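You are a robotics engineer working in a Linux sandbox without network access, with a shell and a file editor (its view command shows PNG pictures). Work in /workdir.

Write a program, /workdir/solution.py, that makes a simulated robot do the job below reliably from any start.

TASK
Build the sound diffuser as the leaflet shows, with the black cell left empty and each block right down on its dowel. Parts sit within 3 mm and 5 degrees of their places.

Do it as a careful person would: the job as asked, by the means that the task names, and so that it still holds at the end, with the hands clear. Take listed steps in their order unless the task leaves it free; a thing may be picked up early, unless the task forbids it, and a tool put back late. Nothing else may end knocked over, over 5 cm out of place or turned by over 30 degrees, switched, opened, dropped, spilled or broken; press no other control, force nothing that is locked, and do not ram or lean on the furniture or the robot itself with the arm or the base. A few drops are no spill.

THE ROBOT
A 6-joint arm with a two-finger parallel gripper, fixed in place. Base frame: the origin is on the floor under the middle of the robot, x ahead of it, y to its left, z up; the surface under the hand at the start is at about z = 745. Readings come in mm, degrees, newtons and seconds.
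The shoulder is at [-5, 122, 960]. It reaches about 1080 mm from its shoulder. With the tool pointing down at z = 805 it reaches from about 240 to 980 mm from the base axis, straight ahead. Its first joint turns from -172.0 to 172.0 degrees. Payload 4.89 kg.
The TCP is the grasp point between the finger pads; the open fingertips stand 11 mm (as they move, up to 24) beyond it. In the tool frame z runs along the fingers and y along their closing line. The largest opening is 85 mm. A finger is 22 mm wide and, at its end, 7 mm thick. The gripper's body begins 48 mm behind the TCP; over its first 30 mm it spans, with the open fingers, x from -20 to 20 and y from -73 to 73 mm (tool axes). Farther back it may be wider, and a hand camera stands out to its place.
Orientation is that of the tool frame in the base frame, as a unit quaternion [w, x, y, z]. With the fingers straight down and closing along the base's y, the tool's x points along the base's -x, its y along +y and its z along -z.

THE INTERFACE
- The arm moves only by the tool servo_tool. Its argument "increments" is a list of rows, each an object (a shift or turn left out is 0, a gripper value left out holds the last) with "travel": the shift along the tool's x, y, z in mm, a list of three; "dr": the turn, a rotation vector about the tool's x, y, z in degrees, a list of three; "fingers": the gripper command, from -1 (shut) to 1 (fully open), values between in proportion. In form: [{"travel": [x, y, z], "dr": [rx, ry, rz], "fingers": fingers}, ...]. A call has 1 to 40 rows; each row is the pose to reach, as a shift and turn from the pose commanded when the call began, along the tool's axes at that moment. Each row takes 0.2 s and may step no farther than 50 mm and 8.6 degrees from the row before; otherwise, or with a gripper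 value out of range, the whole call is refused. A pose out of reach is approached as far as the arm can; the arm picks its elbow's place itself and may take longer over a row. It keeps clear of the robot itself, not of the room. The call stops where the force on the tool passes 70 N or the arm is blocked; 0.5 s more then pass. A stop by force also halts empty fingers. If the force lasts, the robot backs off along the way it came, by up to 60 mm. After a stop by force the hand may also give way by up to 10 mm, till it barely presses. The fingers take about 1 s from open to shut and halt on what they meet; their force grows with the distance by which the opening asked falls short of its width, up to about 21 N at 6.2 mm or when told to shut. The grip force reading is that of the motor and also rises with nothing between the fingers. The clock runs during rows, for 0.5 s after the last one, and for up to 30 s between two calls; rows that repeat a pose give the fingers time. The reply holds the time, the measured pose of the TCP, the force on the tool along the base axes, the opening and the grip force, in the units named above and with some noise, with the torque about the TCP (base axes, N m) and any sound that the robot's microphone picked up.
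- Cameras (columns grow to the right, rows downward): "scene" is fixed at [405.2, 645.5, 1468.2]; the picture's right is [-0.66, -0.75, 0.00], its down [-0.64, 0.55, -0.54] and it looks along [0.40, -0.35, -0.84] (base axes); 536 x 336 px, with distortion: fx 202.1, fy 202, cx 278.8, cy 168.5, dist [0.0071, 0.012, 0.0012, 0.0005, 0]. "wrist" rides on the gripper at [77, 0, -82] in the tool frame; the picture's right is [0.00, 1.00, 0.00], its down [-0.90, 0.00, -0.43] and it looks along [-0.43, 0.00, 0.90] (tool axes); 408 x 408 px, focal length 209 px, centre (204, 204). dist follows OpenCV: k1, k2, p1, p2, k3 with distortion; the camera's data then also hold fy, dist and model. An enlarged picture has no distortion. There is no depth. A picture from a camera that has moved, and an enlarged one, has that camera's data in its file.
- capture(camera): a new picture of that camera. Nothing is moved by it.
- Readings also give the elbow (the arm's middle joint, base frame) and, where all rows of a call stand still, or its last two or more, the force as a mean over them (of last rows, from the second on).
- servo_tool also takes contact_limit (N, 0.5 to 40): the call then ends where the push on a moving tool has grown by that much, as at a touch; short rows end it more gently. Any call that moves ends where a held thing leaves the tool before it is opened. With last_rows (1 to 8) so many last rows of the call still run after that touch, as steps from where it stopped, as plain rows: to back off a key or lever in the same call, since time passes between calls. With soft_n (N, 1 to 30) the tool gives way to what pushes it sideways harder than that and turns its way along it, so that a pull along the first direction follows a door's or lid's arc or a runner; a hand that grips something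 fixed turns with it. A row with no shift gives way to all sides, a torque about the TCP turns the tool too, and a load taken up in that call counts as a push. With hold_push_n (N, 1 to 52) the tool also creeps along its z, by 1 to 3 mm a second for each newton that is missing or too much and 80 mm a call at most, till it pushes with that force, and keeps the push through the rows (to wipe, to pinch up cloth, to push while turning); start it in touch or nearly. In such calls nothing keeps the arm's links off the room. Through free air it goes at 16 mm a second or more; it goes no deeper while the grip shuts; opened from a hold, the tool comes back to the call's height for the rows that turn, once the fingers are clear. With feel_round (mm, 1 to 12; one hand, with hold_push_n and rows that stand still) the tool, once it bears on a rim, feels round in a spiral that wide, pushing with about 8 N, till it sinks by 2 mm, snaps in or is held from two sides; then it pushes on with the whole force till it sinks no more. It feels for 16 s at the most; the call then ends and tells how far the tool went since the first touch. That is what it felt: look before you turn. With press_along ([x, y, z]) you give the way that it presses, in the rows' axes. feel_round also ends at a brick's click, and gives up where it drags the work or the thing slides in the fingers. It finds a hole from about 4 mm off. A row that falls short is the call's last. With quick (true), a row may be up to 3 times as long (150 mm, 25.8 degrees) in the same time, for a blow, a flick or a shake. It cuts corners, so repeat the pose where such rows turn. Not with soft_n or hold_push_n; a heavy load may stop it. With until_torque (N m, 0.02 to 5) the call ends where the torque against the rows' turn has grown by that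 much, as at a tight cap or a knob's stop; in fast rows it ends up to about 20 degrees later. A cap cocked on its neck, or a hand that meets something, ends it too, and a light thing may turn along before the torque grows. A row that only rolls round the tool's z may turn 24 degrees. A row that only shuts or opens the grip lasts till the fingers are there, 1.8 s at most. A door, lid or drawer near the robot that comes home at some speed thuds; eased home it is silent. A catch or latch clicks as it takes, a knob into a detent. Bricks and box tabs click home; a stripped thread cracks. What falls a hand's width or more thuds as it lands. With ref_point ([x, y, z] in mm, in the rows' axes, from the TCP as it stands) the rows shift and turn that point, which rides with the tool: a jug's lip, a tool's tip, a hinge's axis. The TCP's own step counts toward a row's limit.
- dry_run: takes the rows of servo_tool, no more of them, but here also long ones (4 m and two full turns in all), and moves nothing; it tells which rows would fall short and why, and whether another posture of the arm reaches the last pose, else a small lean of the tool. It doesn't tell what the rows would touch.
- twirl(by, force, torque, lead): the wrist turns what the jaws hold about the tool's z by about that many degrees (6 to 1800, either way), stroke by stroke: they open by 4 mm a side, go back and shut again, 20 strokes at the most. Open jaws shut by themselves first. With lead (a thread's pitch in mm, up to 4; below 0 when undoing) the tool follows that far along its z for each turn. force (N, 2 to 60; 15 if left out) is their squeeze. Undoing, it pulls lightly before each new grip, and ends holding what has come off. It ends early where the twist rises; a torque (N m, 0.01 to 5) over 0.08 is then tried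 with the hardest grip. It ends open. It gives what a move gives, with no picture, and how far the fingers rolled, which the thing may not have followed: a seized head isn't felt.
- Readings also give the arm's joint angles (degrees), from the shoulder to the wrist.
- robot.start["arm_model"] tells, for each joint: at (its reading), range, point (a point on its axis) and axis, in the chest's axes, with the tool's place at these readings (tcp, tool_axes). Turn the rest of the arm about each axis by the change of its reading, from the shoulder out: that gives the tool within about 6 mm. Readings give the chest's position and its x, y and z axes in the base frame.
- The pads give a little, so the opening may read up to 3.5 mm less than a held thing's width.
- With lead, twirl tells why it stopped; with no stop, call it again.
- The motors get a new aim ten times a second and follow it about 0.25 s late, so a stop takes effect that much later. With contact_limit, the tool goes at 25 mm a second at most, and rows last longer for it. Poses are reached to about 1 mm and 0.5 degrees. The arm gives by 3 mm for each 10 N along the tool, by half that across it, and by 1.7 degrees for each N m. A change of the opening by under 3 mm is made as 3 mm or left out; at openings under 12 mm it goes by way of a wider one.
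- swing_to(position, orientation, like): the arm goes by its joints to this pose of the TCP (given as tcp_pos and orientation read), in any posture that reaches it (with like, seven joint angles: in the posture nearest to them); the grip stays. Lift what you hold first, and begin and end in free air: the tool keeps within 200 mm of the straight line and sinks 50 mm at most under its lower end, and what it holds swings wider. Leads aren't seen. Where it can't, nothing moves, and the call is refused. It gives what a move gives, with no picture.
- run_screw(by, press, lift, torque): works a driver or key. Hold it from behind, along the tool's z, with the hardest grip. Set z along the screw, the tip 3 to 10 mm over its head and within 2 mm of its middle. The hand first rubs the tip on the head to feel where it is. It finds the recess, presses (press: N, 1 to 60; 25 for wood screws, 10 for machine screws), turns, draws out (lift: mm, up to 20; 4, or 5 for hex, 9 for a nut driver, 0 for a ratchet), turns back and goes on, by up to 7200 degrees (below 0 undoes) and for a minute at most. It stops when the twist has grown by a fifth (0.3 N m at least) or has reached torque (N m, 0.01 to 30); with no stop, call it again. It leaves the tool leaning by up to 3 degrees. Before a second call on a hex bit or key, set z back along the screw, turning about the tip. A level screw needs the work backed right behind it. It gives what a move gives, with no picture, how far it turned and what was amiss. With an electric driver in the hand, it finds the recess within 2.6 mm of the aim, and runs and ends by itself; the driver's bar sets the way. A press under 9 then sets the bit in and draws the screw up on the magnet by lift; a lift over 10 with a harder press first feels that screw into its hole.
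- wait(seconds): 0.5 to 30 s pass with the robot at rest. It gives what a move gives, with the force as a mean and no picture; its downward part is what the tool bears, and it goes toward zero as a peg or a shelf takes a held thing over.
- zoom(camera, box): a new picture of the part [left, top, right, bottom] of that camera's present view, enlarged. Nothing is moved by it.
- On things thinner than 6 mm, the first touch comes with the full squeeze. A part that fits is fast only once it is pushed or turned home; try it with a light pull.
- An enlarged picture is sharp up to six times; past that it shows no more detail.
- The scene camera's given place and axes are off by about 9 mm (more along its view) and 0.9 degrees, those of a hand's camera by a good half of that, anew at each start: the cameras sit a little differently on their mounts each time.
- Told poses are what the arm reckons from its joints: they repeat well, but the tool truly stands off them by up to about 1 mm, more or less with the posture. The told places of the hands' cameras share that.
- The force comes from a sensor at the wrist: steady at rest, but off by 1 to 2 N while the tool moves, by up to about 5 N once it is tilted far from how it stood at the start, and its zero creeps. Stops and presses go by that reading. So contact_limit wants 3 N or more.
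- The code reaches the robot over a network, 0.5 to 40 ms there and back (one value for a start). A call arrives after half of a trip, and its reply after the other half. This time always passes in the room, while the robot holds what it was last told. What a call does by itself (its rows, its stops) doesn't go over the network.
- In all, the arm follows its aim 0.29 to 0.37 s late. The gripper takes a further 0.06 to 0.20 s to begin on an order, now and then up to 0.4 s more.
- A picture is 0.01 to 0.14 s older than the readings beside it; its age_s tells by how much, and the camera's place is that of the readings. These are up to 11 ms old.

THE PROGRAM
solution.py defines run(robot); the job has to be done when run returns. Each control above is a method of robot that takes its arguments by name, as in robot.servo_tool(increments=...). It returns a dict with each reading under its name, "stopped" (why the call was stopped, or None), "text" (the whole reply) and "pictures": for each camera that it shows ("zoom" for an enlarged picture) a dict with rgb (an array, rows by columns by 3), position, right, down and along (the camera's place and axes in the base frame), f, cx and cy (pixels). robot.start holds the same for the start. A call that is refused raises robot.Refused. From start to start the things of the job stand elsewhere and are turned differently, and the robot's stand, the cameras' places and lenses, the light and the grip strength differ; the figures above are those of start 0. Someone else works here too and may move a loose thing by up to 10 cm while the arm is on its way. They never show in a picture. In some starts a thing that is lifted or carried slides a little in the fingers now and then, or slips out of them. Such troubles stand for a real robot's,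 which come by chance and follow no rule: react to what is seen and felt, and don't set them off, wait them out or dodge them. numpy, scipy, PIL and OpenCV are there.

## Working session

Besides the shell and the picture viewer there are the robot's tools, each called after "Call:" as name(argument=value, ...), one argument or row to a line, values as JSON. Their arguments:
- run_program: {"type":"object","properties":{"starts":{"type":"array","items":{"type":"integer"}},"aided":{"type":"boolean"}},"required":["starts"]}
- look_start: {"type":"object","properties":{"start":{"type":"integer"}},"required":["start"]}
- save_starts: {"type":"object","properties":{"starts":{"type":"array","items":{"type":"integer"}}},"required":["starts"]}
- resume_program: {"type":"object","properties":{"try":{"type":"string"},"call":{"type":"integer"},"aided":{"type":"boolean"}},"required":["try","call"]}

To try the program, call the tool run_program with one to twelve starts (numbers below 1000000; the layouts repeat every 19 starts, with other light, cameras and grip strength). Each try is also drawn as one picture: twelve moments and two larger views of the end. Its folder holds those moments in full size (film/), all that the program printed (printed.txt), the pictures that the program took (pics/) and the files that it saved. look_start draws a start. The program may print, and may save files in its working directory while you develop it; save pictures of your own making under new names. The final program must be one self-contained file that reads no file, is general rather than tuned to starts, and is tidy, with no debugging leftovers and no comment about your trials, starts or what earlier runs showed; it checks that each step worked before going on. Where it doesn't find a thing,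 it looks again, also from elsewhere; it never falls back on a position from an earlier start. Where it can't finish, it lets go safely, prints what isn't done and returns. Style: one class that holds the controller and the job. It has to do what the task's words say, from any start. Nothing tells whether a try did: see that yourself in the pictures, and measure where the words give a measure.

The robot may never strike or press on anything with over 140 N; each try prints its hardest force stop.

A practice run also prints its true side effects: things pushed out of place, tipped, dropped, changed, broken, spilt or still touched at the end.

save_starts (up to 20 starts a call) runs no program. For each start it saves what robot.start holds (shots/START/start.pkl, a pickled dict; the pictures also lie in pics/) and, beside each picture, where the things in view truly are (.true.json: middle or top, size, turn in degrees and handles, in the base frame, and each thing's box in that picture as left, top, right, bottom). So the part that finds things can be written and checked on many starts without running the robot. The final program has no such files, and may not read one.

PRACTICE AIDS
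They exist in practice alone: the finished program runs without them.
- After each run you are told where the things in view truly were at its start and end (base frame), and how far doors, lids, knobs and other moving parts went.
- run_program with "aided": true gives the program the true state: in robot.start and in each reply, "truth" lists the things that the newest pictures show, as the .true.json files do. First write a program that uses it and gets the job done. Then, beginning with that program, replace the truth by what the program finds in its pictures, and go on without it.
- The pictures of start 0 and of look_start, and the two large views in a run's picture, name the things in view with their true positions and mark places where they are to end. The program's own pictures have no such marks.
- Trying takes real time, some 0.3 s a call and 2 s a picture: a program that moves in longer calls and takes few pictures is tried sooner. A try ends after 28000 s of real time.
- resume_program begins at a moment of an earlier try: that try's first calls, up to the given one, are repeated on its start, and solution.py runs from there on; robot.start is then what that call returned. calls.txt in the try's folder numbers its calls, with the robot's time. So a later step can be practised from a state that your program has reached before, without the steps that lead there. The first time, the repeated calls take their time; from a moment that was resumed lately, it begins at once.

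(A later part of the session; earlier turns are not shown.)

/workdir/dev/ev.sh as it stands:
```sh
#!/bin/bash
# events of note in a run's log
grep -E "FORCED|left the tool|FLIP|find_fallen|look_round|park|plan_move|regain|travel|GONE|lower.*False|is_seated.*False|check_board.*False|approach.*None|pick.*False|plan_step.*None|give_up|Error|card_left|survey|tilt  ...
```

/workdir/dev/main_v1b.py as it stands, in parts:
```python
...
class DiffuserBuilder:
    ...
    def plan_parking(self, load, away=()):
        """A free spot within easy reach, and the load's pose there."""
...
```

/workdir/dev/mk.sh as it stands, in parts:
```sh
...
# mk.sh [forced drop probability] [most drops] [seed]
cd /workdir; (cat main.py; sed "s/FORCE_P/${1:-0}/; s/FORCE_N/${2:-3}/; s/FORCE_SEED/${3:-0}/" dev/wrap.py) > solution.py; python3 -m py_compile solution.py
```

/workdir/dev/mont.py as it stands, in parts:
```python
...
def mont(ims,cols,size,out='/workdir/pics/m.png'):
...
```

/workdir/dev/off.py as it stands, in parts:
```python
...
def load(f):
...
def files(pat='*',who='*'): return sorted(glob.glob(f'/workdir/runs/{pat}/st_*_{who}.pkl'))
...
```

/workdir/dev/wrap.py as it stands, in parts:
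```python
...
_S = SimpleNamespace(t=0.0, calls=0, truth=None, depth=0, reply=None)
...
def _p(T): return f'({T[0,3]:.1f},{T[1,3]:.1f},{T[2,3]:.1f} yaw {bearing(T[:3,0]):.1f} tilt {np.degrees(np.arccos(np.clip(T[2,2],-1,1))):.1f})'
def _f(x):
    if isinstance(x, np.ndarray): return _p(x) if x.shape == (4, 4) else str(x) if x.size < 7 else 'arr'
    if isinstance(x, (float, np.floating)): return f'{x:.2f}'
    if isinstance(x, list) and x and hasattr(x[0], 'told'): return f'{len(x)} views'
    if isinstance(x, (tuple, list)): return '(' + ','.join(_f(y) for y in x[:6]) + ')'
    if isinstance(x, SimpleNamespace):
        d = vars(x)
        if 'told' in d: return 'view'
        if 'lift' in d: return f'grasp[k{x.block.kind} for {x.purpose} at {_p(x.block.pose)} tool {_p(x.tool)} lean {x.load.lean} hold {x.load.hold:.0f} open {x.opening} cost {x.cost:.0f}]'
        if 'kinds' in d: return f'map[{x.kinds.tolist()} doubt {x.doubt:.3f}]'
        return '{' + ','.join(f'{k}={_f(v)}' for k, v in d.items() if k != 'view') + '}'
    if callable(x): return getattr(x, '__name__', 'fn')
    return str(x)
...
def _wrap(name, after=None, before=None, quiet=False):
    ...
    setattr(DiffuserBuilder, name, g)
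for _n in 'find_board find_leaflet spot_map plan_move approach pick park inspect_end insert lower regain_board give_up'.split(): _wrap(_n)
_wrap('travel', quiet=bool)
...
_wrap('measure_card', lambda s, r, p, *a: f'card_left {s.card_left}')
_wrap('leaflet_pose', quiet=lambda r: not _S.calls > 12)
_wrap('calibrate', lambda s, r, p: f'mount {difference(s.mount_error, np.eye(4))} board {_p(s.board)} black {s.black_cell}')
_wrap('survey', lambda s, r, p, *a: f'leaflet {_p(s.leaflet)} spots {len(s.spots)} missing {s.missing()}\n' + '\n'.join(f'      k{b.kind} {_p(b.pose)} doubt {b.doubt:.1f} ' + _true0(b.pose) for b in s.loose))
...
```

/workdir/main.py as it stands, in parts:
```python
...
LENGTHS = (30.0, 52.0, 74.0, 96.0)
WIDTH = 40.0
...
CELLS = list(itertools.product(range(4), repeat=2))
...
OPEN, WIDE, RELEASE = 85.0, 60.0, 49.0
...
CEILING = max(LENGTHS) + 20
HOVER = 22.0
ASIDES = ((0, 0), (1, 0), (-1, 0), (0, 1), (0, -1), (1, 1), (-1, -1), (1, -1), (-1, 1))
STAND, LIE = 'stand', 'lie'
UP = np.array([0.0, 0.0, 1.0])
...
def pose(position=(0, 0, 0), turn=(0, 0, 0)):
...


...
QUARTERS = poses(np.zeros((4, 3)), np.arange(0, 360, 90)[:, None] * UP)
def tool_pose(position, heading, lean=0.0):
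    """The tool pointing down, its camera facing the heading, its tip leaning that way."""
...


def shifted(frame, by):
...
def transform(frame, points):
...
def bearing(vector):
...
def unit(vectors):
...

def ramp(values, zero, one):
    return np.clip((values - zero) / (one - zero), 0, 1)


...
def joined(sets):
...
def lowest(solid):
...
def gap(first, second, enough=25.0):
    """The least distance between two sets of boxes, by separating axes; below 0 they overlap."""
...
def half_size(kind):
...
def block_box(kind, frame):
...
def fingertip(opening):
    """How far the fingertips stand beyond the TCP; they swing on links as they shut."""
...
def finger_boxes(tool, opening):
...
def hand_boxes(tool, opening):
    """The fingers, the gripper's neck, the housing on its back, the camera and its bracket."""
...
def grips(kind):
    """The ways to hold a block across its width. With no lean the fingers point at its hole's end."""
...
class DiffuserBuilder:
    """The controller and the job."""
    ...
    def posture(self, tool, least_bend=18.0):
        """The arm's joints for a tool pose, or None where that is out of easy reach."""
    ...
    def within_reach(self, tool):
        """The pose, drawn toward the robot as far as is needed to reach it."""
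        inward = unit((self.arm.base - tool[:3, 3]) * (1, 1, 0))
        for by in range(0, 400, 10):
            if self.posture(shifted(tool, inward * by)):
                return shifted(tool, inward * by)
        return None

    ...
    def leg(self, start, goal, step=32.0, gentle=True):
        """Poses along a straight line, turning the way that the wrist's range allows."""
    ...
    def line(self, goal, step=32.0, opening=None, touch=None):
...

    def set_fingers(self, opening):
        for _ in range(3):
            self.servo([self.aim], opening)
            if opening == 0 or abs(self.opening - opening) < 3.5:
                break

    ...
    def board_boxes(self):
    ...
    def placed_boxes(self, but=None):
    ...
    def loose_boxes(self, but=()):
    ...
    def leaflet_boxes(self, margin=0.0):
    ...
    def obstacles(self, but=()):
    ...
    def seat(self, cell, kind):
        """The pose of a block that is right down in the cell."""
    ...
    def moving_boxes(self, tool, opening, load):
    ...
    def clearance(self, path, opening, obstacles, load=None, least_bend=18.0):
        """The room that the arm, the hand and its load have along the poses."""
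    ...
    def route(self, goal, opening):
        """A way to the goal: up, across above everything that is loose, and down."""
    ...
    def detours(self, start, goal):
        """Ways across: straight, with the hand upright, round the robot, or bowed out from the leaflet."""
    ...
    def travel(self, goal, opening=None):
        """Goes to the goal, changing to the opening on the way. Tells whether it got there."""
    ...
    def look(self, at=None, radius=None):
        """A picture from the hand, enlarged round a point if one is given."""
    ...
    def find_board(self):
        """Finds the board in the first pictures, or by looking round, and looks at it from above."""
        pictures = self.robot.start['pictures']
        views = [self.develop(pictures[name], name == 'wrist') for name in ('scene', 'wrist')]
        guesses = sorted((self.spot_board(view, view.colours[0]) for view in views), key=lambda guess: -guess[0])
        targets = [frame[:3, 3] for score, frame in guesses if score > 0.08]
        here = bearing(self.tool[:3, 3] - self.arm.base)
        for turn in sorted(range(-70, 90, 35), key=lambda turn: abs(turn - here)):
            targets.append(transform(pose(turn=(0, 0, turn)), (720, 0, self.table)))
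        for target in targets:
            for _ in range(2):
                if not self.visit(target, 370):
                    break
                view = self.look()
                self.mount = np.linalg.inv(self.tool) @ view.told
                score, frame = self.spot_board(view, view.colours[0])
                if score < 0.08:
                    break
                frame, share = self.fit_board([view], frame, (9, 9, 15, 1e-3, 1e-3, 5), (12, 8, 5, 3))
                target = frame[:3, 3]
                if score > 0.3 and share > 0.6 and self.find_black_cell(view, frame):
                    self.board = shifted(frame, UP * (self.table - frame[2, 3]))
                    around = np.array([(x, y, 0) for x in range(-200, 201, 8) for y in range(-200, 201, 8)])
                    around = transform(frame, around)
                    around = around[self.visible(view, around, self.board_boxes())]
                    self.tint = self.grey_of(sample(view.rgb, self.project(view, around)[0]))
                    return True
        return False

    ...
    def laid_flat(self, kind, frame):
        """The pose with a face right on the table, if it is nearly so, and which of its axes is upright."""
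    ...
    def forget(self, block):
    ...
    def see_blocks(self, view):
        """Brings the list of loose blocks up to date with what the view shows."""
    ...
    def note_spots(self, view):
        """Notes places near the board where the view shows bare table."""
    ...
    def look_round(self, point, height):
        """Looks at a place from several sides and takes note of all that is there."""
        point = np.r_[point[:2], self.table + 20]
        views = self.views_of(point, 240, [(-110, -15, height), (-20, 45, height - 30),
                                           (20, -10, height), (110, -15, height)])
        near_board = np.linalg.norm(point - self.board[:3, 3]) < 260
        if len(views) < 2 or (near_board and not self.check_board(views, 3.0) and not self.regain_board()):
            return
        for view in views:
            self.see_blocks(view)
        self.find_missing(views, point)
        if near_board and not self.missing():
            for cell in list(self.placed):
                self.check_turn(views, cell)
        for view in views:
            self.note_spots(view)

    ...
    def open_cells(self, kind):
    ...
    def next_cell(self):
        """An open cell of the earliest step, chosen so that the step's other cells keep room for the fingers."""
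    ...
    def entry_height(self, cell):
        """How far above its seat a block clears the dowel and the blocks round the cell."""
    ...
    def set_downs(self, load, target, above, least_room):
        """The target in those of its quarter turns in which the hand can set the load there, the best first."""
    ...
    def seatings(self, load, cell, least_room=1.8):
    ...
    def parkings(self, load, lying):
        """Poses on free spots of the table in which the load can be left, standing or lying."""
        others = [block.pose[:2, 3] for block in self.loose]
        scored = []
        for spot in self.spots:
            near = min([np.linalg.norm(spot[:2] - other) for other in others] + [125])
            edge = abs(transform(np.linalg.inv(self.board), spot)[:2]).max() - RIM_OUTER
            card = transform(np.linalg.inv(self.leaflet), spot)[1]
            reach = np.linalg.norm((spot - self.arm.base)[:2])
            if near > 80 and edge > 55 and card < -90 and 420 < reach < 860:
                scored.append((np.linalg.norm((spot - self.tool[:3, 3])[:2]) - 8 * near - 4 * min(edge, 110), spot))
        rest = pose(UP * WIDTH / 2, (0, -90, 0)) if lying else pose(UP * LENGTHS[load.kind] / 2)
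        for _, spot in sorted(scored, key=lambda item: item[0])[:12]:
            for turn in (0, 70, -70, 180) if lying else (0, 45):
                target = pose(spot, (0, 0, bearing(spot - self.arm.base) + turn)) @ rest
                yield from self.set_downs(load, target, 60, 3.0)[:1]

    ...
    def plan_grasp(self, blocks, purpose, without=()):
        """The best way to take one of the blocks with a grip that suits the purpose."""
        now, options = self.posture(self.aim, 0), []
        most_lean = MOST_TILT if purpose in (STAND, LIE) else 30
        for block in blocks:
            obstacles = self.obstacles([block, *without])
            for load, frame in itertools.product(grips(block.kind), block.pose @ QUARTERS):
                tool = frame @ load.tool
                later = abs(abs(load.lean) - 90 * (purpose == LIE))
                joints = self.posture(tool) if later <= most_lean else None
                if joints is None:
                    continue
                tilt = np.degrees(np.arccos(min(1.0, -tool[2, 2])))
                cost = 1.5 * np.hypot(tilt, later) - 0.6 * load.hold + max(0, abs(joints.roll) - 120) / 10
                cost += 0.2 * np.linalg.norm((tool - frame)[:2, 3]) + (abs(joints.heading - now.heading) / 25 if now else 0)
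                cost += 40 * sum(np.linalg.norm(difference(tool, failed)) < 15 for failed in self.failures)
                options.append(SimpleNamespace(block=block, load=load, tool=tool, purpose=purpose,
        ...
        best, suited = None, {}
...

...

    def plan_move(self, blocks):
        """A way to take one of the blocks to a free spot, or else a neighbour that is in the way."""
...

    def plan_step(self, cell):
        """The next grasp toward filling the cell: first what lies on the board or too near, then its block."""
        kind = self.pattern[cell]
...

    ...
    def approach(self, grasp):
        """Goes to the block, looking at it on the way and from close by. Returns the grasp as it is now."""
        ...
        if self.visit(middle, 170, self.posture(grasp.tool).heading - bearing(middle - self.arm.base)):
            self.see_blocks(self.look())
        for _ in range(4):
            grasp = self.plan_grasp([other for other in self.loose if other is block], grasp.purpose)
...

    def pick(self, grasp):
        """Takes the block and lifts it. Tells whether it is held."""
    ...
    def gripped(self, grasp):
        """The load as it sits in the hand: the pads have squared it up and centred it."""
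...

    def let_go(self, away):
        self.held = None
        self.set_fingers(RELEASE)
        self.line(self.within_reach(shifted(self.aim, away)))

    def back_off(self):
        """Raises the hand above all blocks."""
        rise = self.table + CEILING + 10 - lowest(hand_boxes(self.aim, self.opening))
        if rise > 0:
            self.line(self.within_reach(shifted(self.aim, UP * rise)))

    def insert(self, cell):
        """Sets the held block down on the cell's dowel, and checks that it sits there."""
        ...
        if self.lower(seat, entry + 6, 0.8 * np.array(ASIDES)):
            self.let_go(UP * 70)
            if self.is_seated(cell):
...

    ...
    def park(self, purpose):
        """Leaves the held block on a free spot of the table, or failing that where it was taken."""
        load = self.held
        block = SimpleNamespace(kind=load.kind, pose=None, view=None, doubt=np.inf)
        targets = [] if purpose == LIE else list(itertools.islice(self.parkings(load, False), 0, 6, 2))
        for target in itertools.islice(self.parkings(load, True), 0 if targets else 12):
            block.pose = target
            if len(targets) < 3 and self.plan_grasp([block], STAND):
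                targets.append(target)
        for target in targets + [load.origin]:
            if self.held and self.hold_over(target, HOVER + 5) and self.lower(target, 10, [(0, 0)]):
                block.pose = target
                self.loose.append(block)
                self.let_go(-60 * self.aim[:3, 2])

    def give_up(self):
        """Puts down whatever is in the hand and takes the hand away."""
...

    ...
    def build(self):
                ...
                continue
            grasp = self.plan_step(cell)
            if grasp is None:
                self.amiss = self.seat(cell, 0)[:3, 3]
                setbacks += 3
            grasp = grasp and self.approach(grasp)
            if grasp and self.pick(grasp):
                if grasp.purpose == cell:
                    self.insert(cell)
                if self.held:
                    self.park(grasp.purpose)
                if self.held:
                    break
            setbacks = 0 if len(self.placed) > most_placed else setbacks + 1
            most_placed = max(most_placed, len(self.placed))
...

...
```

```bash
cd /workdir; python3 - <<'EOF'
s=open('main.py').read()
def rep(a,b,n=1):
    global s
    assert s.count(a)==n,(s.count(a),a)
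    s=s.replace(a,b)
rep('''    def let_go(self, away):
        self.held = None
        self.set_fingers(RELEASE)
        self.line(self.within_reach(shifted(self.aim, away)))

    def back_off(self):
        """Raises the hand above all blocks."""
        rise = self.table + CEILING + 10 - lowest(hand_boxes(self.aim, self.opening))
        if rise > 0:
            self.line(self.within_reach(shifted(self.aim, UP * rise)))
''','''    def let_go(self):
        self.held = None
        self.set_fingers(RELEASE)
        self.rise_by(70)

    def back_off(self):
        """Raises the hand above all blocks."""
        rise = self.table + CEILING + 10 - lowest(hand_boxes(self.aim, self.opening))
        if rise > 0:
            self.rise_by(rise)
''')
rep('''    def set_fingers(self, opening):''','''    def rise_by(self, rise):
        goal = shifted(self.aim, UP * rise)
        nearer = self.within_reach(goal)
        self.line(goal if nearer is None else nearer)

    def set_fingers(self, opening):''')
rep("self.let_go(UP * 70)","self.let_go()",2)
rep("self.let_go(-60 * self.aim[:3, 2])","self.let_go()")
rep("self.set_downs(load, target, 60, 3.0)","self.set_downs(load, target, 70, 3.0)")
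rep("(-20, 45, height - 30)","(-20, 25, height - 30)")
open('main.py','w').write(s)
w=open('dev/wrap.py').read()
w=w.replace("_wrap('leaflet_pose', quiet=lambda r: not _S.calls > 12)\n","")
open('dev/wrap.py','w').write(w)
EOF
cd dev; grep -h "approach  -> grasp" ../runs/01[12]*/log.txt | sed -E 's/.*grasp\[(k.) for (\([0-9], [0-9]\)|[a-z]+).* lean (-?[0-9]+) hold ([0-9]+).*/\1 \2 lean \3 hold \4/' | sort | uniq -c | awk '$NF<20'; grep -h "approach  -> grasp" ../runs/012_start15/log.txt | cut -c1-200 | sed -n 8,14p;  sed -n '/^\[ 2[7-9] /,/^\[ 44 /p' ../runs/012_start7/log.txt | grep -v "^      k" | cut -c1-220
```

```text
      1 k0 (0, 0) lean -20 hold 14
      1 k0 (0, 0) lean 0 hold 17
      1 k0 (0, 2) lean 0 hold 17
      1 k0 (3, 0) lean 0 hold 17
      1 k0 (3, 0) lean 30 hold 14
      5 k0 (3, 3) lean 0 hold 17
      1 k0 lie lean 90 hold 14
      1 k0 stand lean -10 hold 16
      1 k0 stand lean -60 hold 16
      2 k1 (1, 1) lean 0 hold 19
      1 k1 (1, 2) lean 0 hold 19
      1 k1 (1, 2) lean 10 hold 18
      1 k1 (2, 0) lean 0 hold 19
      1 k1 (3, 0) lean -20 hold 17
      2 k1 (3, 0) lean 0 hold 19
      1 k1 (3, 0) lean 30 hold 16
      1 k1 stand lean -60 hold 16
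      1 k1 stand lean 40 hold 15
      3 k2 (2, 0) lean 0 hold 16
      1 k2 lie lean -100 hold 18
      1 k2 lie lean -90 hold 14
      1 k2 lie lean 110 hold 15
      1 k2 stand lean 50 hold 15
      1 k2 stand lean 50 hold 17
      2 k3 (1, 1) lean 0 hold 19
      2 k3 (2, 3) lean 0 hold 19
      1 k3 (2, 3) lean 30 hold 16
      1 k3 (3, 1) lean -10 hold 18
[134  252.8] approach  -> grasp[k1 for (3, 2) at (497.1,566.3,770.7 yaw 40.7 tilt 0.0) tool (495.7,567.9,788.8 yaw -49.3 tilt 170.0) lean -10 hold 30 open 60.0 cost 3]  cpu 1.0
[148  280.3] approach  -> grasp[k2 for (0, 1) at (0.6,851.1,781.7 yaw 8.4 tilt 0.0) tool (0.6,851.1,809.2 yaw 8.4 tilt 180.0) lean 0 hold 32 open 60.0 cost -19]  cpu 0.8
[162  308.6] approach  -> grasp[k2 for (2, 0) at (405.4,572.6,781.7 yaw 63.8 tilt 0.0) tool (405.4,572.6,825.2 yaw -26.2 tilt 180.0) lean 0 hold 16 open 60.0 cost -10]  cpu 1.0
[177  335.4] approach  -> grasp[k2 for (2, 0) at (403.4,571.4,781.7 yaw 62.4 tilt 0.0) tool (403.4,571.4,825.2 yaw 152.4 tilt 180.0) lean 0 hold 16 open 60.0 cost -10]  cpu 1.0
[192  362.2] approach  -> grasp[k2 for (2, 0) at (403.9,570.7,781.7 yaw 62.5 tilt 0.0) tool (403.9,570.7,825.2 yaw -27.5 tilt 180.0) lean 0 hold 16 open 60.0 cost -8]  cpu 0.9
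[206  388.3] approach  -> grasp[k2 for (3, 3) at (446.6,838.4,781.7 yaw 67.7 tilt 0.0) tool (445.8,836.4,810.8 yaw -112.3 tilt 170.0) lean 10 hold 30 open 60.0 cost 3]  cpu 0.8
[235  454.6] approach  -> grasp[k2 for (3, 3) at (610.6,777.8,781.7 yaw 65.7 tilt 0.0) tool (608.8,773.9,811.7 yaw -114.3 tilt 160.0) lean 20 hold 30 open 60.0 cost 25]  cpu 0.8
[ 27   47.7]  see_blocks (view) -> None n=15 (was 15) fresh 4  cpu 0.7
[ 27   47.7]  measure_card  -> None card_left -339.5 cpu 0.0
[ 27   47.7] survey () -> None leaflet (888.6,190.9,744.8 yaw -86.3 tilt 0.0) spots 62 missing []
[ 27   47.7] plan_step ((0,2)) -> grasp[k0 for (0, 2) at (703.6,152.5,759.8 yaw 22.1 tilt 0.0) tool (703.6,152.5,775.3 yaw -157.9 tilt 180.0) lean 0 hold 22 open 60.0 cost -13]  cpu 0.1
[ 29   51.4]  see_blocks (view) -> None n=15 (was 15) fresh 5  cpu 0.9
[ 31   54.4]  see_blocks (view) -> None n=15 (was 15) fresh 2  cpu 0.7
[ 31   54.4] approach  -> grasp[k0 for (0, 2) at (703.8,152.2,759.8 yaw 21.1 tilt 0.0) tool (703.8,152.2,775.3 yaw -158.9 tilt 180.0) lean 0 hold 22 open 60.0 cost -13]  cpu 1.7
[ 34   62.8] pick  -> True  cpu 0.0
[ 34   62.8]  FORCED DROP of kind 0 at (697.7,298.5,891.2 yaw -177.3 tilt 180.0)
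[ 35   65.1]  stop:  [697.6, 308.0, 891.0] F [-1.1, -0.4, 0.5] gap 45.9 ['heard: thud']
[ 35   65.1] insert ((0,2)) -> None  cpu 0.1
[ 38   70.2]  TRUTH new short diffuser block [703. 378. 787.] yaw -91.0 tilt 77
[ 44   82.6]  check_board (4 views,3.00) -> True change [ 0.03 -0.02  0.01 -0.06] share 0.87 cpu 0.1
```

```bash
cd /workdir/dev; cat > t7.py <<'EOF'
from off import *
b,pic,truth,d=load('/workdir/runs/012_start15/st_162_approach.pkl')
print(np.array([[b.pattern.get((i,j),-1) for j in range(4)] for i in range(4)]), b.placed)
cell=(2,0)
for load_ in grips(2):
    if load_.lean: continue
    for frame in b.seat(cell,2)@QUARTERS:
        tool=frame@load_.tool
        print('hold %.0f'%load_.hold,'heading',b.posture(tool) and round(b.posture(tool).heading),[[round(b.clearance([tool],o,ob),1) for o in (RELEASE,WIDTH)] for ob in (b.placed_boxes(),b.leaflet_boxes(3.),b.loose_boxes(),b.board_boxes())])
print([fingertip(o) for o in (40,49,60,85)])
EOF
python3 t7.py
```

```text
[[ 0  2  0  1]
 [ 3  3  1  1]
 [ 2  0  3  2]
 [-1  0  1  2]] {(0, 0): 0, (0, 2): 0, (2, 1): 0, (3, 1): 0, (0, 3): 1, (1, 3): 1, (1, 2): 1, (3, 2): 1, (0, 1): 2}
hold 32 heading 86 [[13.4, 12.0], [25.0, 25.0], [25.0, 25.0], [25.0, 25.0]]
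hold 32 heading 176 [[13.4, 12.0], [25.0, 25.0], [25.0, 25.0], [25.0, 25.0]]
hold 32 heading -94 [[13.4, 12.0], [25.0, 25.0], [25.0, 25.0], [25.0, 25.0]]
hold 32 heading -4 [[13.4, 12.0], [25.0, 25.0], [25.0, 25.0], [25.0, 25.0]]
hold 26 heading 86 [[19.4, 18.0], [25.0, 25.0], [25.0, 25.0], [25.0, 25.0]]
hold 26 heading 176 [[16.5, 18.0], [25.0, 25.0], [25.0, 25.0], [25.0, 25.0]]
hold 26 heading -94 [[19.4, 18.0], [25.0, 25.0], [25.0, 25.0], [25.0, 25.0]]
hold 26 heading -4 [[16.5, 18.0], [25.0, 25.0], [25.0, 25.0], [25.0, 25.0]]
hold 19 heading 86 [[25.0, 24.5], [25.0, 25.0], [25.0, 25.0], [25.0, 25.0]]
hold 19 heading 176 [[19.9, 21.0], [25.0, 25.0], [25.0, 25.0], [25.0, 25.0]]
hold 19 heading -94 [[25.0, 24.5], [25.0, 25.0], [25.0, 25.0], [25.0, 25.0]]
hold 19 heading -4 [[19.9, 21.0], [25.0, 25.0], [25.0, 25.0], [25.0, 25.0]]
hold 16 heading 86 [[25.0, 25.0], [25.0, 25.0], [25.0, 25.0], [25.0, 25.0]]
hold 16 heading 176 [[22.5, 25.0], [25.0, 25.0], [25.0, 25.0], [25.0, 25.0]]
hold 16 heading -94 [[25.0, 25.0], [25.0, 25.0], [25.0, 25.0], [25.0, 25.0]]
hold 16 heading -4 [[22.5, 25.0], [25.0, 25.0], [25.0, 25.0], [25.0, 25.0]]
[22.493446652187004, 21.13976444556969, 18.912954243642723, 10.981557238286655]
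```

```bash
cd /workdir; python3 - <<'EOF'
s=open('main.py').read()
a="""                cost = 1.5 * np.hypot(tilt, later) - 0.6 * load.hold + max(0, abs(joints.roll) - 120) / 10
                cost += 0.2 * np.linalg.norm((tool - frame)[:2, 3]) + (abs(joints.heading - now.heading) / 25 if now else 0)
"""
b="""                cost = 1.5 * np.hypot(tilt, later) - 0.6 * load.hold + 3.5 * max(0, 22 - load.hold)
                cost += 0.2 * np.linalg.norm((tool - frame)[:2, 3]) + max(0, abs(joints.roll) - 120) / 10
                cost += abs(joints.heading - now.heading) / 25 if now else 0
"""
assert a in s
open('main.py','w').write(s.replace(a,b))
EOF
cd dev; cat > mc.py <<'EOF'
"""mc.py n: can a fallen block be brought home? plans only, from logged states"""
from off import *
from multiprocessing import Pool
import time
FS=[f for f in files('01[1-9]*','insert')]
def one(seed):
    rng=np.random.default_rng(seed); f=FS[rng.integers(len(FS))]
    b,pic,truth,d=load(f); load_=b.held; b.held=None; kind=load_.kind
    if any(abs(k.pose[2,2]-1)>.01 for k in b.loose): return None
    o=load_.origin[:3,3]; share=0 if rng.random()<.6 else rng.random()
    for _ in range(200):
        a=rng.uniform(0,2*np.pi); p=o+(b.board[:3,3]-o)*share+rng.uniform(10,140)*np.array([np.cos(a),np.sin(a),0])
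        mode=rng.choice(3,p=[.2,.7,.1])
        fr=pose((p[0],p[1],b.table+(20 if mode==1 else LENGTHS[kind]/2)),(0,0,rng.uniform(0,360)))@pose(turn=(0,90*mode,0))
        if gap(block_box(kind,fr),b.obstacles())>0: break
    else: return None
    # only this block is left of its kind
    others=[k for k in b.loose if k.kind==kind]
    for k in others:
        c=b.next_cell()
        if len(b.open_cells(kind))>1: b.placed[c]=kind
        b.forget(k)
    blk=SimpleNamespace(kind=kind,pose=fr,view=None,doubt=1); b.loose.append(blk); cell=b.next_cell(); steps=[]; t=time.time()
    def park_only(target,rise): 
        goal=shifted(target,UP*rise)@np.linalg.inv(b.held.grip)
        if b.route(goal,WIDTH) is None: steps.append('noroute'); return False
        b.aim=b.tool=goal; return True
    b.hold_over=park_only; b.lower=lambda *a:True; b.let_go=lambda:setattr(b,'held',None)
    ok=False
    for i in range(7):
        g=b.plan_step(cell)
        if g is None: steps.append('NONE'); break
        if b.route(g.above,g.opening) is None: steps.append('noway'); b.failures.append(g.tool); continue
        steps.append(f'{"own" if g.block.kind==kind else "k%d"%g.block.kind}:{g.purpose if g.purpose!=cell else "cell"}/{g.load.lean}/{g.load.hold:.0f}')
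        b.forget(g.block); b.held=SimpleNamespace(kind=g.block.kind,grip=g.load.grip,origin=g.tool@g.load.grip); b.aim=b.tool=g.lift[1]
        if g.purpose==cell:
            ok=park_only(b.seatings(b.held,cell,.6)[0],b.entry_height(cell)+HOVER)
            if ok: break
        b.park(g.purpose)
        if b.held: steps.append('STUCK'); break
    card=transform(np.linalg.inv(b.leaflet),fr[:3,3]); 
    return ok,seed,f.split('/')[-2],kind,('stand','lie','upside')[mode],'r %.0f'%np.linalg.norm((fr[:3,3]-b.arm.base)[:2]),'axis %.0f'%((bearing(fr[:3,2])-bearing(fr[:3,3]-b.arm.base)+180)%360-180),'card',card[:2].round(),'%.0fs'%(time.time()-t),steps
if __name__=='__main__':
    R=[r for r in Pool(2).map(one,range(int(sys.argv[1])) if len(sys.argv)==2 else [int(a) for a in sys.argv[1:]],1) if r]
    print(len(R),'ok',sum(r[0] for r in R),'steps',Counter(len(r[-1]) for r in R if r[0]))
    for r in R:
        if not r[0] or len(r[-1])>3 or len(sys.argv)>2: print(*r)
EOF
time OMP_NUM_THREADS=1 timeout 570 python3 mc.py 160
```

```text
136 ok 126 steps Counter({2: 59, 1: 40, 3: 26, 4: 1})
True 6 011_start5 0 upside r 625 axis -141 card [  51. -101.] 7s ['k3:stand/0/32', 'k3:stand/0/32', 'own:lie/130/22', 'own:cell/30/14']
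False 22 012_start16 2 lie r 994 axis -64 card [ 197. -443.] 0s ['NONE']
False 40 012_start15 1 upside r 707 axis 33 card [-245. -113.] 6s ['own:lie/-150/23', 'own:lie/-150/23', 'own:lie/-150/23', 'own:lie/-150/23', 'own:lie/-150/23', 'own:lie/-150/23', 'own:lie/-150/23']
False 43 011_start5 2 lie r 966 axis 101 card [-366. -418.] 0s ['NONE']
False 62 011_start5 0 upside r 666 axis -177 card [ -27. -155.] 6s ['own:lie/-150/14', 'own:lie/-150/14', 'own:lie/-150/14', 'own:lie/-150/14', 'own:lie/-150/14', 'own:lie/-150/14', 'own:lie/-150/14']
False 71 012_start6 0 lie r 556 axis 57 card [-145. -279.] 1s ['k2:stand/0/32', 'NONE']
False 73 012_start2 0 lie r 624 axis -19 card [-196. -294.] 18s ['own:lie/90/28', 'noway', 'noway', 'noway', 'noway', 'noway', 'noway']
False 103 012_start15 0 lie r 995 axis -41 card [-131. -462.] 0s ['NONE']
False 105 011_start14 3 lie r 933 axis -83 card [-465. -131.] 0s ['NONE']
False 121 011_start14 3 lie r 1000 axis -109 card [-426.  -13.] 0s ['NONE']
False 145 012_start15 0 lie r 715 axis 162 card [  -5. -201.] 2s ['k3:stand/0/32', 'k1:stand/0/32', 'k3:stand/0/32', 'k1:stand/0/32', 'k1:stand/0/32', 'k1:stand/0/32', 'k1:stand/0/32']
real	2m54.012s
user	5m42.704s
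sys	0m0.225s
```

```bash
cd /workdir/dev; python3 - <<'EOF'
s=open('mc.py').read()
s=s.replace("""        g=b.plan_step(cell)
""","""        if DRAW: DRAW.append(top(b,f'{seed} step {i}'))
        g=b.plan_step(cell)
""")
s=s.replace("def one(seed):","""DRAW=[]
def top(b,text):
    im=np.full((600,600,3),200,np.uint8); c=b.board[:2,3]
    P=lambda p:np.int32((np.array(p)[...,:2]-c)*(.6,-.6)+300)
    def box(fr,h,col):
        q=P(transform(fr,np.array(list(itertools.product((-1,1),repeat=3)))*h[:3])); cv2.fillConvexPoly(im,cv2.convexHull(q),col)
    for s in b.spots: cv2.circle(im,tuple(P(s).tolist()),2,(0,150,0),-1)
    for fr,h in zip(*b.leaflet_boxes()): box(fr,h,(255,255,255))
    for fr,h in zip(*b.board_boxes()): box(fr,h,(90,90,90))
    C=((180,255,255),(200,200,0),(40,40,160),(0,150,255))
    for cell,k in b.placed.items(): box(b.seat(cell,k),half_size(k),C[k])
    for k in b.loose:
        box(k.pose,half_size(k.kind),C[k.kind])
        if k.pose[2,2]<.9: cv2.circle(im,tuple(P(transform(k.pose,(0,0,-LENGTHS[k.kind]/2))).tolist()),4,(0,0,0),-1)
    for r in(20,420,860): cv2.circle(im,tuple(P(b.arm.base).tolist()),int(r*.6),(0,0,255),1)
    cv2.putText(im,text,(5,20),0,.6,(0,0,0)); return im
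def one(seed):""")
s=s.replace("if __name__=='__main__':","""if __name__=='__main__' and sys.argv[1]=='draw':
    from mont import mont
    ims=[]
    for a in sys.argv[2:]:
        DRAW[:]=[0]; print(*one(int(a))); ims+=(DRAW[1:3]+DRAW[1:2])[:2]
    mont(ims,4,450)
elif __name__=='__main__':""")
open('mc.py','w').write(s)
EOF
python3 mc.py draw 40 62 71 73 145 103
```

```text
False 40 012_start15 1 upside r 707 axis 33 card [-245. -113.] 7s ['own:lie/-150/23', 'own:lie/-150/23', 'own:lie/-150/23', 'own:lie/-150/23', 'own:lie/-150/23', 'own:lie/-150/23', 'own:lie/-150/23']
False 62 011_start5 0 upside r 666 axis -177 card [ -27. -155.] 7s ['own:lie/-150/14', 'own:lie/-150/14', 'own:lie/-150/14', 'own:lie/-150/14', 'own:lie/-150/14', 'own:lie/-150/14', 'own:lie/-150/14']
False 71 012_start6 0 lie r 556 axis 57 card [-145. -279.] 1s ['k2:stand/0/32', 'NONE']
False 73 012_start2 0 lie r 624 axis -19 card [-196. -294.] 17s ['own:lie/90/28', 'noway', 'noway', 'noway', 'noway', 'noway', 'noway']
False 145 012_start15 0 lie r 715 axis 162 card [  -5. -201.] 2s ['k3:stand/0/32', 'k1:stand/0/32', 'k3:stand/0/32', 'k1:stand/0/32', 'k1:stand/0/32', 'k1:stand/0/32', 'k1:stand/0/32']
False 103 012_start15 0 lie r 995 axis -41 card [-131. -462.] 0s ['NONE']
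```

View /workdir/pics/m.png

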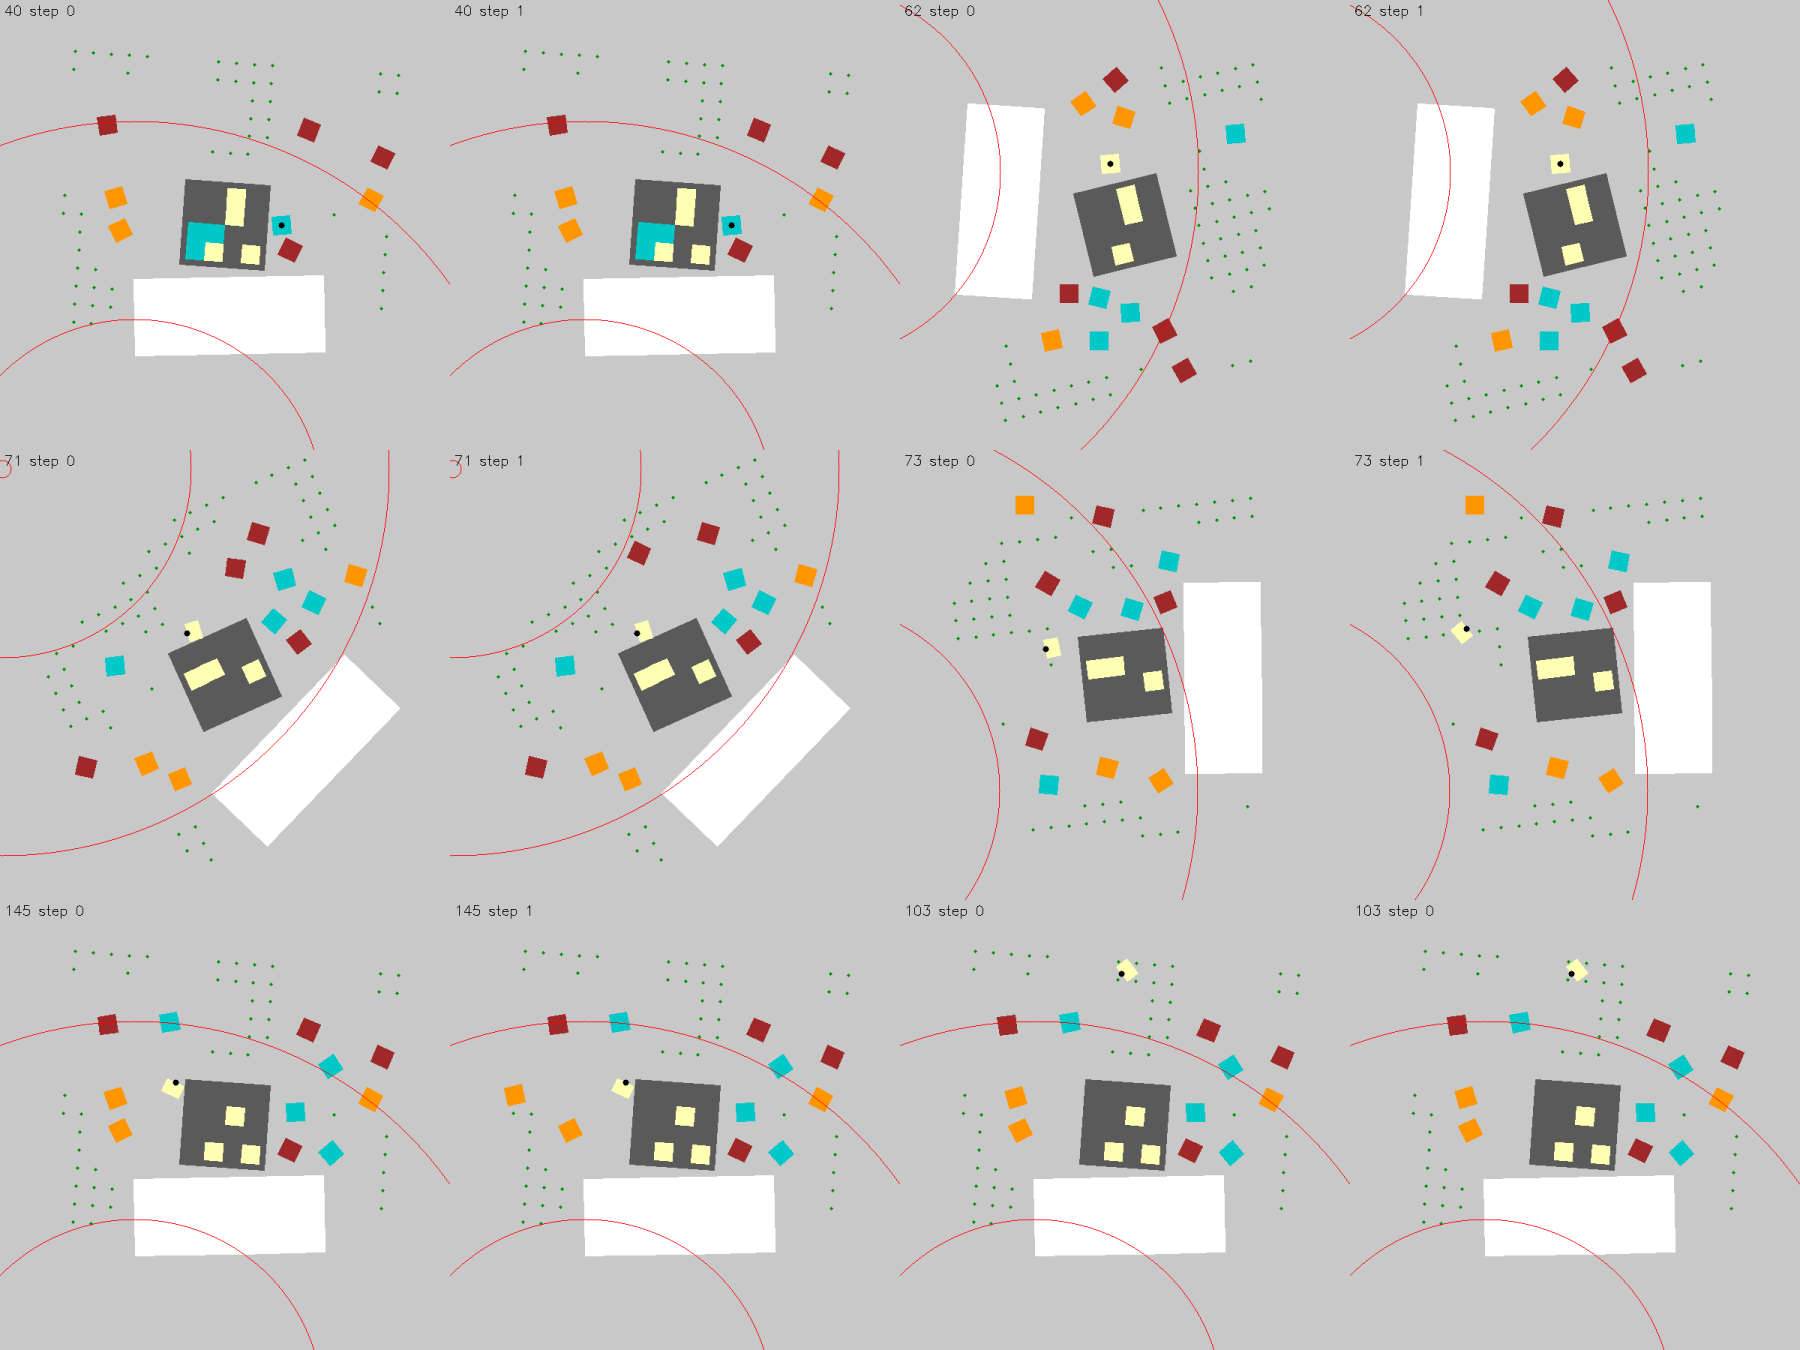

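```bash
cd /workdir/dev; cat > t8.py <<'EOF'
import mc
from off import *
r0=M.DiffuserBuilder.route
def route(b,goal,opening):
    r=r0(b,goal,opening)
    if r is None:
        ob=b.obstacles(); ends=(b.aim,goal)
        for e in ends: j=b.posture(e,0); print(e[:3,3],'tilt %.0f dir %.0f'%(np.degrees(np.arccos(-e[2,2])),bearing(e[:3,2])),j.heading,j.roll,b.clearance([e],opening,ob,b.held,5.))
        floors=[e[2,3]+max(0,b.table+CEILING-lowest(b.moving_boxes(e,opening,b.held))) for e in ends]
        tops=[b.within_reach(shifted(e,UP*(f-e[2,3]))) for e,f in zip(ends,floors)]; print([t is not None and t[:3,3] for t in tops])
        if all(t is not None for t in tops):
          for d in b.detours(*tops):
            c=[b.aim,tops[0],*d,tops[1],goal]; print([round(b.clearance(b.leg(x,y),opening,ob,b.held,10.),1) for x,y in zip(c,c[1:])])
        raise SystemExit
    return r
M.DiffuserBuilder.route=route
mc.one(int(sys.argv[1]))
EOF
python3 t8.py 73
```

```text
[507.61 350.56 807.35] tilt 0 dir 173 -141.94059253565806 166.36678594596404 9.999999999999972
[455.62 309.85 797.1 ] tilt 60 dir 38 -154.74316660910654 165.56868020661648 25.0
[array([507.61, 350.56, 880.77]), False]
```

```bash
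cd /workdir; python3 - <<'EOF'
s=open('main.py').read()
def rep(a,b,n=1):
    global s
    assert s.count(a)==n,(s.count(a),a)
    s=s.replace(a,b)
rep("STAND, LIE = 'stand', 'lie'","STAND, LIE, SLIDE = 'stand', 'lie', 'slide'")
rep('''        """The pose, drawn toward the robot as far as is needed to reach it."""''','''        """The pose, shifted toward the robot or away from it as far as is needed to reach it."""''')
rep("for by in range(0, 400, 10):","for by in sorted(range(-150, 400, 10), key=abs):")
i=s.index("    def plan_move(self, blocks):"); j=s.index("    def plan_step(self, cell):")
s=s[:i]+'''    def plan_parking(self, blocks, without=()):
        return self.plan_grasp(blocks, STAND, without) or self.plan_grasp(blocks, LIE, without)

    def plan_clearing(self, block):
        """A way to take away a neighbour that keeps the hand from the block."""
        def distance(other):
            return np.linalg.norm((other.pose - block.pose)[:2, 3])

        near = sorted((other for other in self.loose if other is not block and distance(other) < 190), key=distance)
        if not near or not self.plan_parking([block], near):
            return None
        near.sort(key=lambda other: not self.plan_parking([block], [other]))
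        return first_of(self.plan_parking([other]) for other in near)

    def plan_slide(self, block):
        """A way to slide a block over the table with the shut fingers, to where it can be gripped."""
        if self.laid_flat(block.kind, block.pose)[1] is None or not self.spots:
            return None
        table = cv2.convexHull(np.float32(self.spots)[:, :2])
        obstacles, box = self.obstacles([block]), block_box(block.kind, block.pose)
        touching = min(4.0, gap(box, obstacles)) - 1
        inward = bearing(self.arm.base - block.pose[:3, 3])
        for length, turn in itertools.product((70, 120), sorted(range(-180, 180, 20), key=abs)):
            way = transform(pose(turn=(0, 0, inward + turn)), (length, 0, 0))
            moved = SimpleNamespace(kind=block.kind, pose=shifted(block.pose, way))
            swept = joined(block_box(block.kind, shifted(block.pose, way * share)) for share in np.linspace(0, 1, 6))
            if cv2.pointPolygonTest(table, moved.pose[:2, 3].tolist(), False) < 0 or gap(swept, obstacles) < touching:
                continue
            for flip, lean in ((180, 0), (0, 0), (180, 15), (0, 15), (180, 30), (180, 40)):
                tool = tool_pose(block.pose[:3, 3], inward + turn + flip, lean)
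                tool = shifted(tool, UP * (self.table + 8 - lowest(finger_boxes(tool, 0))))
                start = next(frame for frame in (shifted(tool, -unit(way) * back) for back in range(20, 200, 3))
                             if gap(finger_boxes(frame, 0), box) > 8)
                path = [shifted(start, UP * 45), start, shifted(start, way + 8 * unit(way))]
                if (self.clearance(self.leg(*path[:2]) + self.leg(*path[1:]), 0, obstacles) > 3
                        and self.plan_parking([moved], [block])):
                    return SimpleNamespace(purpose=SLIDE, block=block, path=path)
        return None

    def plan_move(self, blocks):
        """A way to get one of the blocks to a free spot, or else to make room for that."""
        return (self.plan_parking(blocks) or first_of(map(self.plan_clearing, blocks))
                or first_of(map(self.plan_slide, blocks)))

'''+s[j:]
rep('''def ramp(values, zero, one):''','''def first_of(results):
    return next((result for result in results if result is not None), None)


def ramp(values, zero, one):''')
rep('''        targets = [] if purpose == LIE else list(itertools.islice(self.parkings(load, False), 0, 6, 2))
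        for target in itertools.islice(self.parkings(load, True), 0 if targets else 12):
            block.pose = target
            if len(targets) < 3 and self.plan_grasp([block], STAND):
                targets.append(target)
        for target in targets + [load.origin]:
''','''        targets = [] if purpose == LIE else list(itertools.islice(self.parkings(load, False), 0, 6, 2))
        if not targets:
            lying = list(itertools.islice(self.parkings(load, True), 16))
            handy = (target for target in lying if self.plan_grasp([SimpleNamespace(kind=load.kind, pose=target)], STAND))
            targets = list(itertools.islice(handy, 2)) + lying[:2]
        for target in targets + [load.origin]:
''')
rep('''        block = SimpleNamespace(kind=load.kind, pose=None, view=None, doubt=np.inf)
''','')
rep('''                block.pose = target
                self.loose.append(block)
''','''                self.loose.append(SimpleNamespace(kind=load.kind, pose=target, view=None, doubt=np.inf))
''')
rep("420 < reach < 860","420 < reach < 900")
rep('''            self.see_blocks(self.look())
        for _ in range(4):''','''            view = self.look()
            self.see_blocks(view)
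            self.note_spots(view)
        for _ in range(4):''')
rep('''    def give_up(self):''','''    def slide(self, plan):
        """Slides a block along with the shut fingers, as far as it goes easily."""
        above, start, end = plan.path
        if self.travel(above, 0) and self.line(start, 5, touch=6.0):
            self.line(end, 5, touch=10.0)
            self.line(shifted(self.aim, 8 * unit((start - end)[:3, 3])))
        self.forget(plan.block)
        self.amiss = self.tool[:3, 3]

    def give_up(self):''')
rep('''            grasp = self.plan_step(cell)
            if grasp is None:
                self.amiss = self.seat(cell, 0)[:3, 3]
                setbacks += 3
            grasp = grasp and self.approach(grasp)
            if grasp and self.pick(grasp):
                if grasp.purpose == cell:
                    self.insert(cell)
                if self.held:
                    self.park(grasp.purpose)
                if self.held:
                    break
''','''            plan = self.plan_step(cell)
            if plan is None:
                self.amiss = self.seat(cell, 0)[:3, 3]
                setbacks += 3
            elif plan.purpose == SLIDE:
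                self.slide(plan)
            else:
                self.move_block(plan)
            if self.held:
                break
''')
rep('''    def slide(self, plan):''','''    def move_block(self, grasp):
        """Takes a block to its cell, or to a free spot if that is the purpose or it doesn't go in."""
        grasp = self.approach(grasp)
        if grasp and self.pick(grasp):
            if grasp.purpose in CELLS:
                self.insert(grasp.purpose)
            if self.held:
                self.park(grasp.purpose)

    def slide(self, plan):''')
rep('''        """The next grasp toward filling the cell''','''        """The next step toward filling the cell''')
open('main.py','w').write(s)
m=open('dev/mc.py').read()
m=m.replace("""        if b.route(g.above""","""        if g.purpose==SLIDE:
            way=(g.path[2]-g.path[1])[:3,3]; steps.append('slide%s/%.0f'%(way[:2].round(),np.degrees(np.arccos(-g.path[0][2,2]))))
            if b.route(g.path[0],60) is None: steps.append('noway'); break
            g.block.pose=shifted(g.block.pose,way-8*unit(way)); b.aim=b.tool=shifted(g.path[2],UP*120); continue
        if b.route(g.above""")
m=m.replace("    others=[k for","    for t in b.placed: pass\n    others=[k for")
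open('dev/mc.py','w').write(m)
w=open('dev/wrap.py').read()
w=w.replace("park inspect_end insert","park slide inspect_end insert").replace("        if 'kinds' in d:","        if 'path' in d: return f'slide[k{x.block.kind} at {_p(x.block.pose)} {_f(x.path)}]'\n        if 'kinds' in d:")
open('dev/wrap.py','w').write(w)
EOF
sed -i 's/park|plan_move/park|slide|inspect_end|plan_move/' dev/ev.sh; cd dev; time OMP_NUM_THREADS=1 python3 mc.py 22 40 43 62 71 73 103 105 121 145
```

```text
multiprocessing.pool.RemoteTraceback: 
"""
Traceback (most recent call last):
  File "/workdir/dev/mc.py", line 49, in one
    g=b.plan_step(cell)
  File "/workdir/main.py", line 1553, in plan_step
    return self.plan_grasp(wanted, cell) or self.plan_move(blocks or wanted)
                                            ~~~~~~~~~~~~~~^^^^^^^^^^^^^^^^^^
  File "/workdir/main.py", line 1540, in plan_move
    or first_of(map(self.plan_slide, blocks)))
       ~~~~~~~~^^^^^^^^^^^^^^^^^^^^^^^^^^^^^^
  File "/workdir/main.py", line 108, in first_of
    return next((result for result in results if result is not None), None)
  File "/workdir/main.py", line 108, in <genexpr>
    return next((result for result in results if result is not None), None)
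                                      ^^^^^^^
  File "/workdir/main.py", line 1516, in plan_slide
    table = cv2.convexHull(np.float32(self.spots)[:, :2])
cv2.error: OpenCV(4.12.0) /io/opencv/modules/imgproc/src/convhull.cpp:143: error: (-215:Assertion failed) total >= 0 && (depth == CV_32F || depth == CV_32S) in function 'convexHull'

"""

The above exception was the direct cause of the following exception:

Traceback (most recent call last):
  File "/workdir/dev/mc.py", line 72, in <module>
    R=[r for r in Pool(2).map(one,range(int(sys.argv[1])) if len(sys.argv)==2 else [int(a) for a in sys.argv[1:]],1) if r]
                  ~~~~~~~~~~~^^^^^^^^^^^^^^^^^^^^^^^^^^^^^^^^^^^^^^^^^^^^^^^^^^^^^^^^^^^^^^^^^^^^^^^^^^^^^^^^^^^^^^^
cv2.error: OpenCV(4.12.0) /io/opencv/modules/imgproc/src/convhull.cpp:143: error: (-215:Assertion failed) total >= 0 && (depth == CV_32F || depth == CV_32S) in function 'convexHull'


real	0m14.612s
user	0m19.413s
sys	0m0.056s
```

```bash
cd /workdir; python3 - <<'EOF'
s=open('main.py').read()
s=s.replace("""        if self.laid_flat(block.kind, block.pose)[1] is None or not self.spots:
            return None
        table = cv2.convexHull(np.float32(self.spots)[:, :2])
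""","""        if self.laid_flat(block.kind, block.pose)[1] is None:
            return None
        table = cv2.convexHull(np.float32([point[:2] for point in self.spots + [block.pose[:3, 3]]]))
""")
open('main.py','w').write(s)
EOF
cd dev; time OMP_NUM_THREADS=1 python3 mc.py 22 40 43 62 71 73 103 105 121 145
```

```text
10 ok 6 steps Counter({3: 4, 2: 2})
False 22 012_start16 2 lie r 994 axis -64 card [ 197. -443.] 0s ['NONE']
True 40 012_start15 1 upside r 707 axis 33 card [-245. -113.] 4s ['own:lie/-150/23', 'own:lie/-90/30', 'own:cell/30/30']
False 43 011_start5 2 lie r 966 axis 101 card [-366. -418.] 1s ['NONE']
True 62 011_start5 0 upside r 666 axis -177 card [ -27. -155.] 2s ['own:lie/130/14', 'own:cell/30/14']
True 71 012_start6 0 lie r 556 axis 57 card [-145. -279.] 9s ['slide[-73. -26.]/0', 'own:lie/100/15', 'own:cell/30/14']
True 73 012_start2 0 lie r 624 axis -19 card [-196. -294.] 11s ['own:lie/90/28', 'own:cell/30/14']
False 103 012_start15 0 lie r 995 axis -41 card [-131. -462.] 0s ['NONE']
True 105 011_start14 3 lie r 933 axis -83 card [-465. -131.] 1s ['slide[-59. -51.]/30', 'own:stand/-60/26', 'own:cell/0/19']
False 121 011_start14 3 lie r 1000 axis -109 card [-426.  -13.] 1s ['NONE']
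True 145 012_start15 0 lie r 715 axis 162 card [  -5. -201.] 3s ['slide[ 9. 77.]/0', 'own:stand/-60/23', 'own:cell/0/22']
real	0m17.344s
user	0m31.987s
sys	0m0.103s
```

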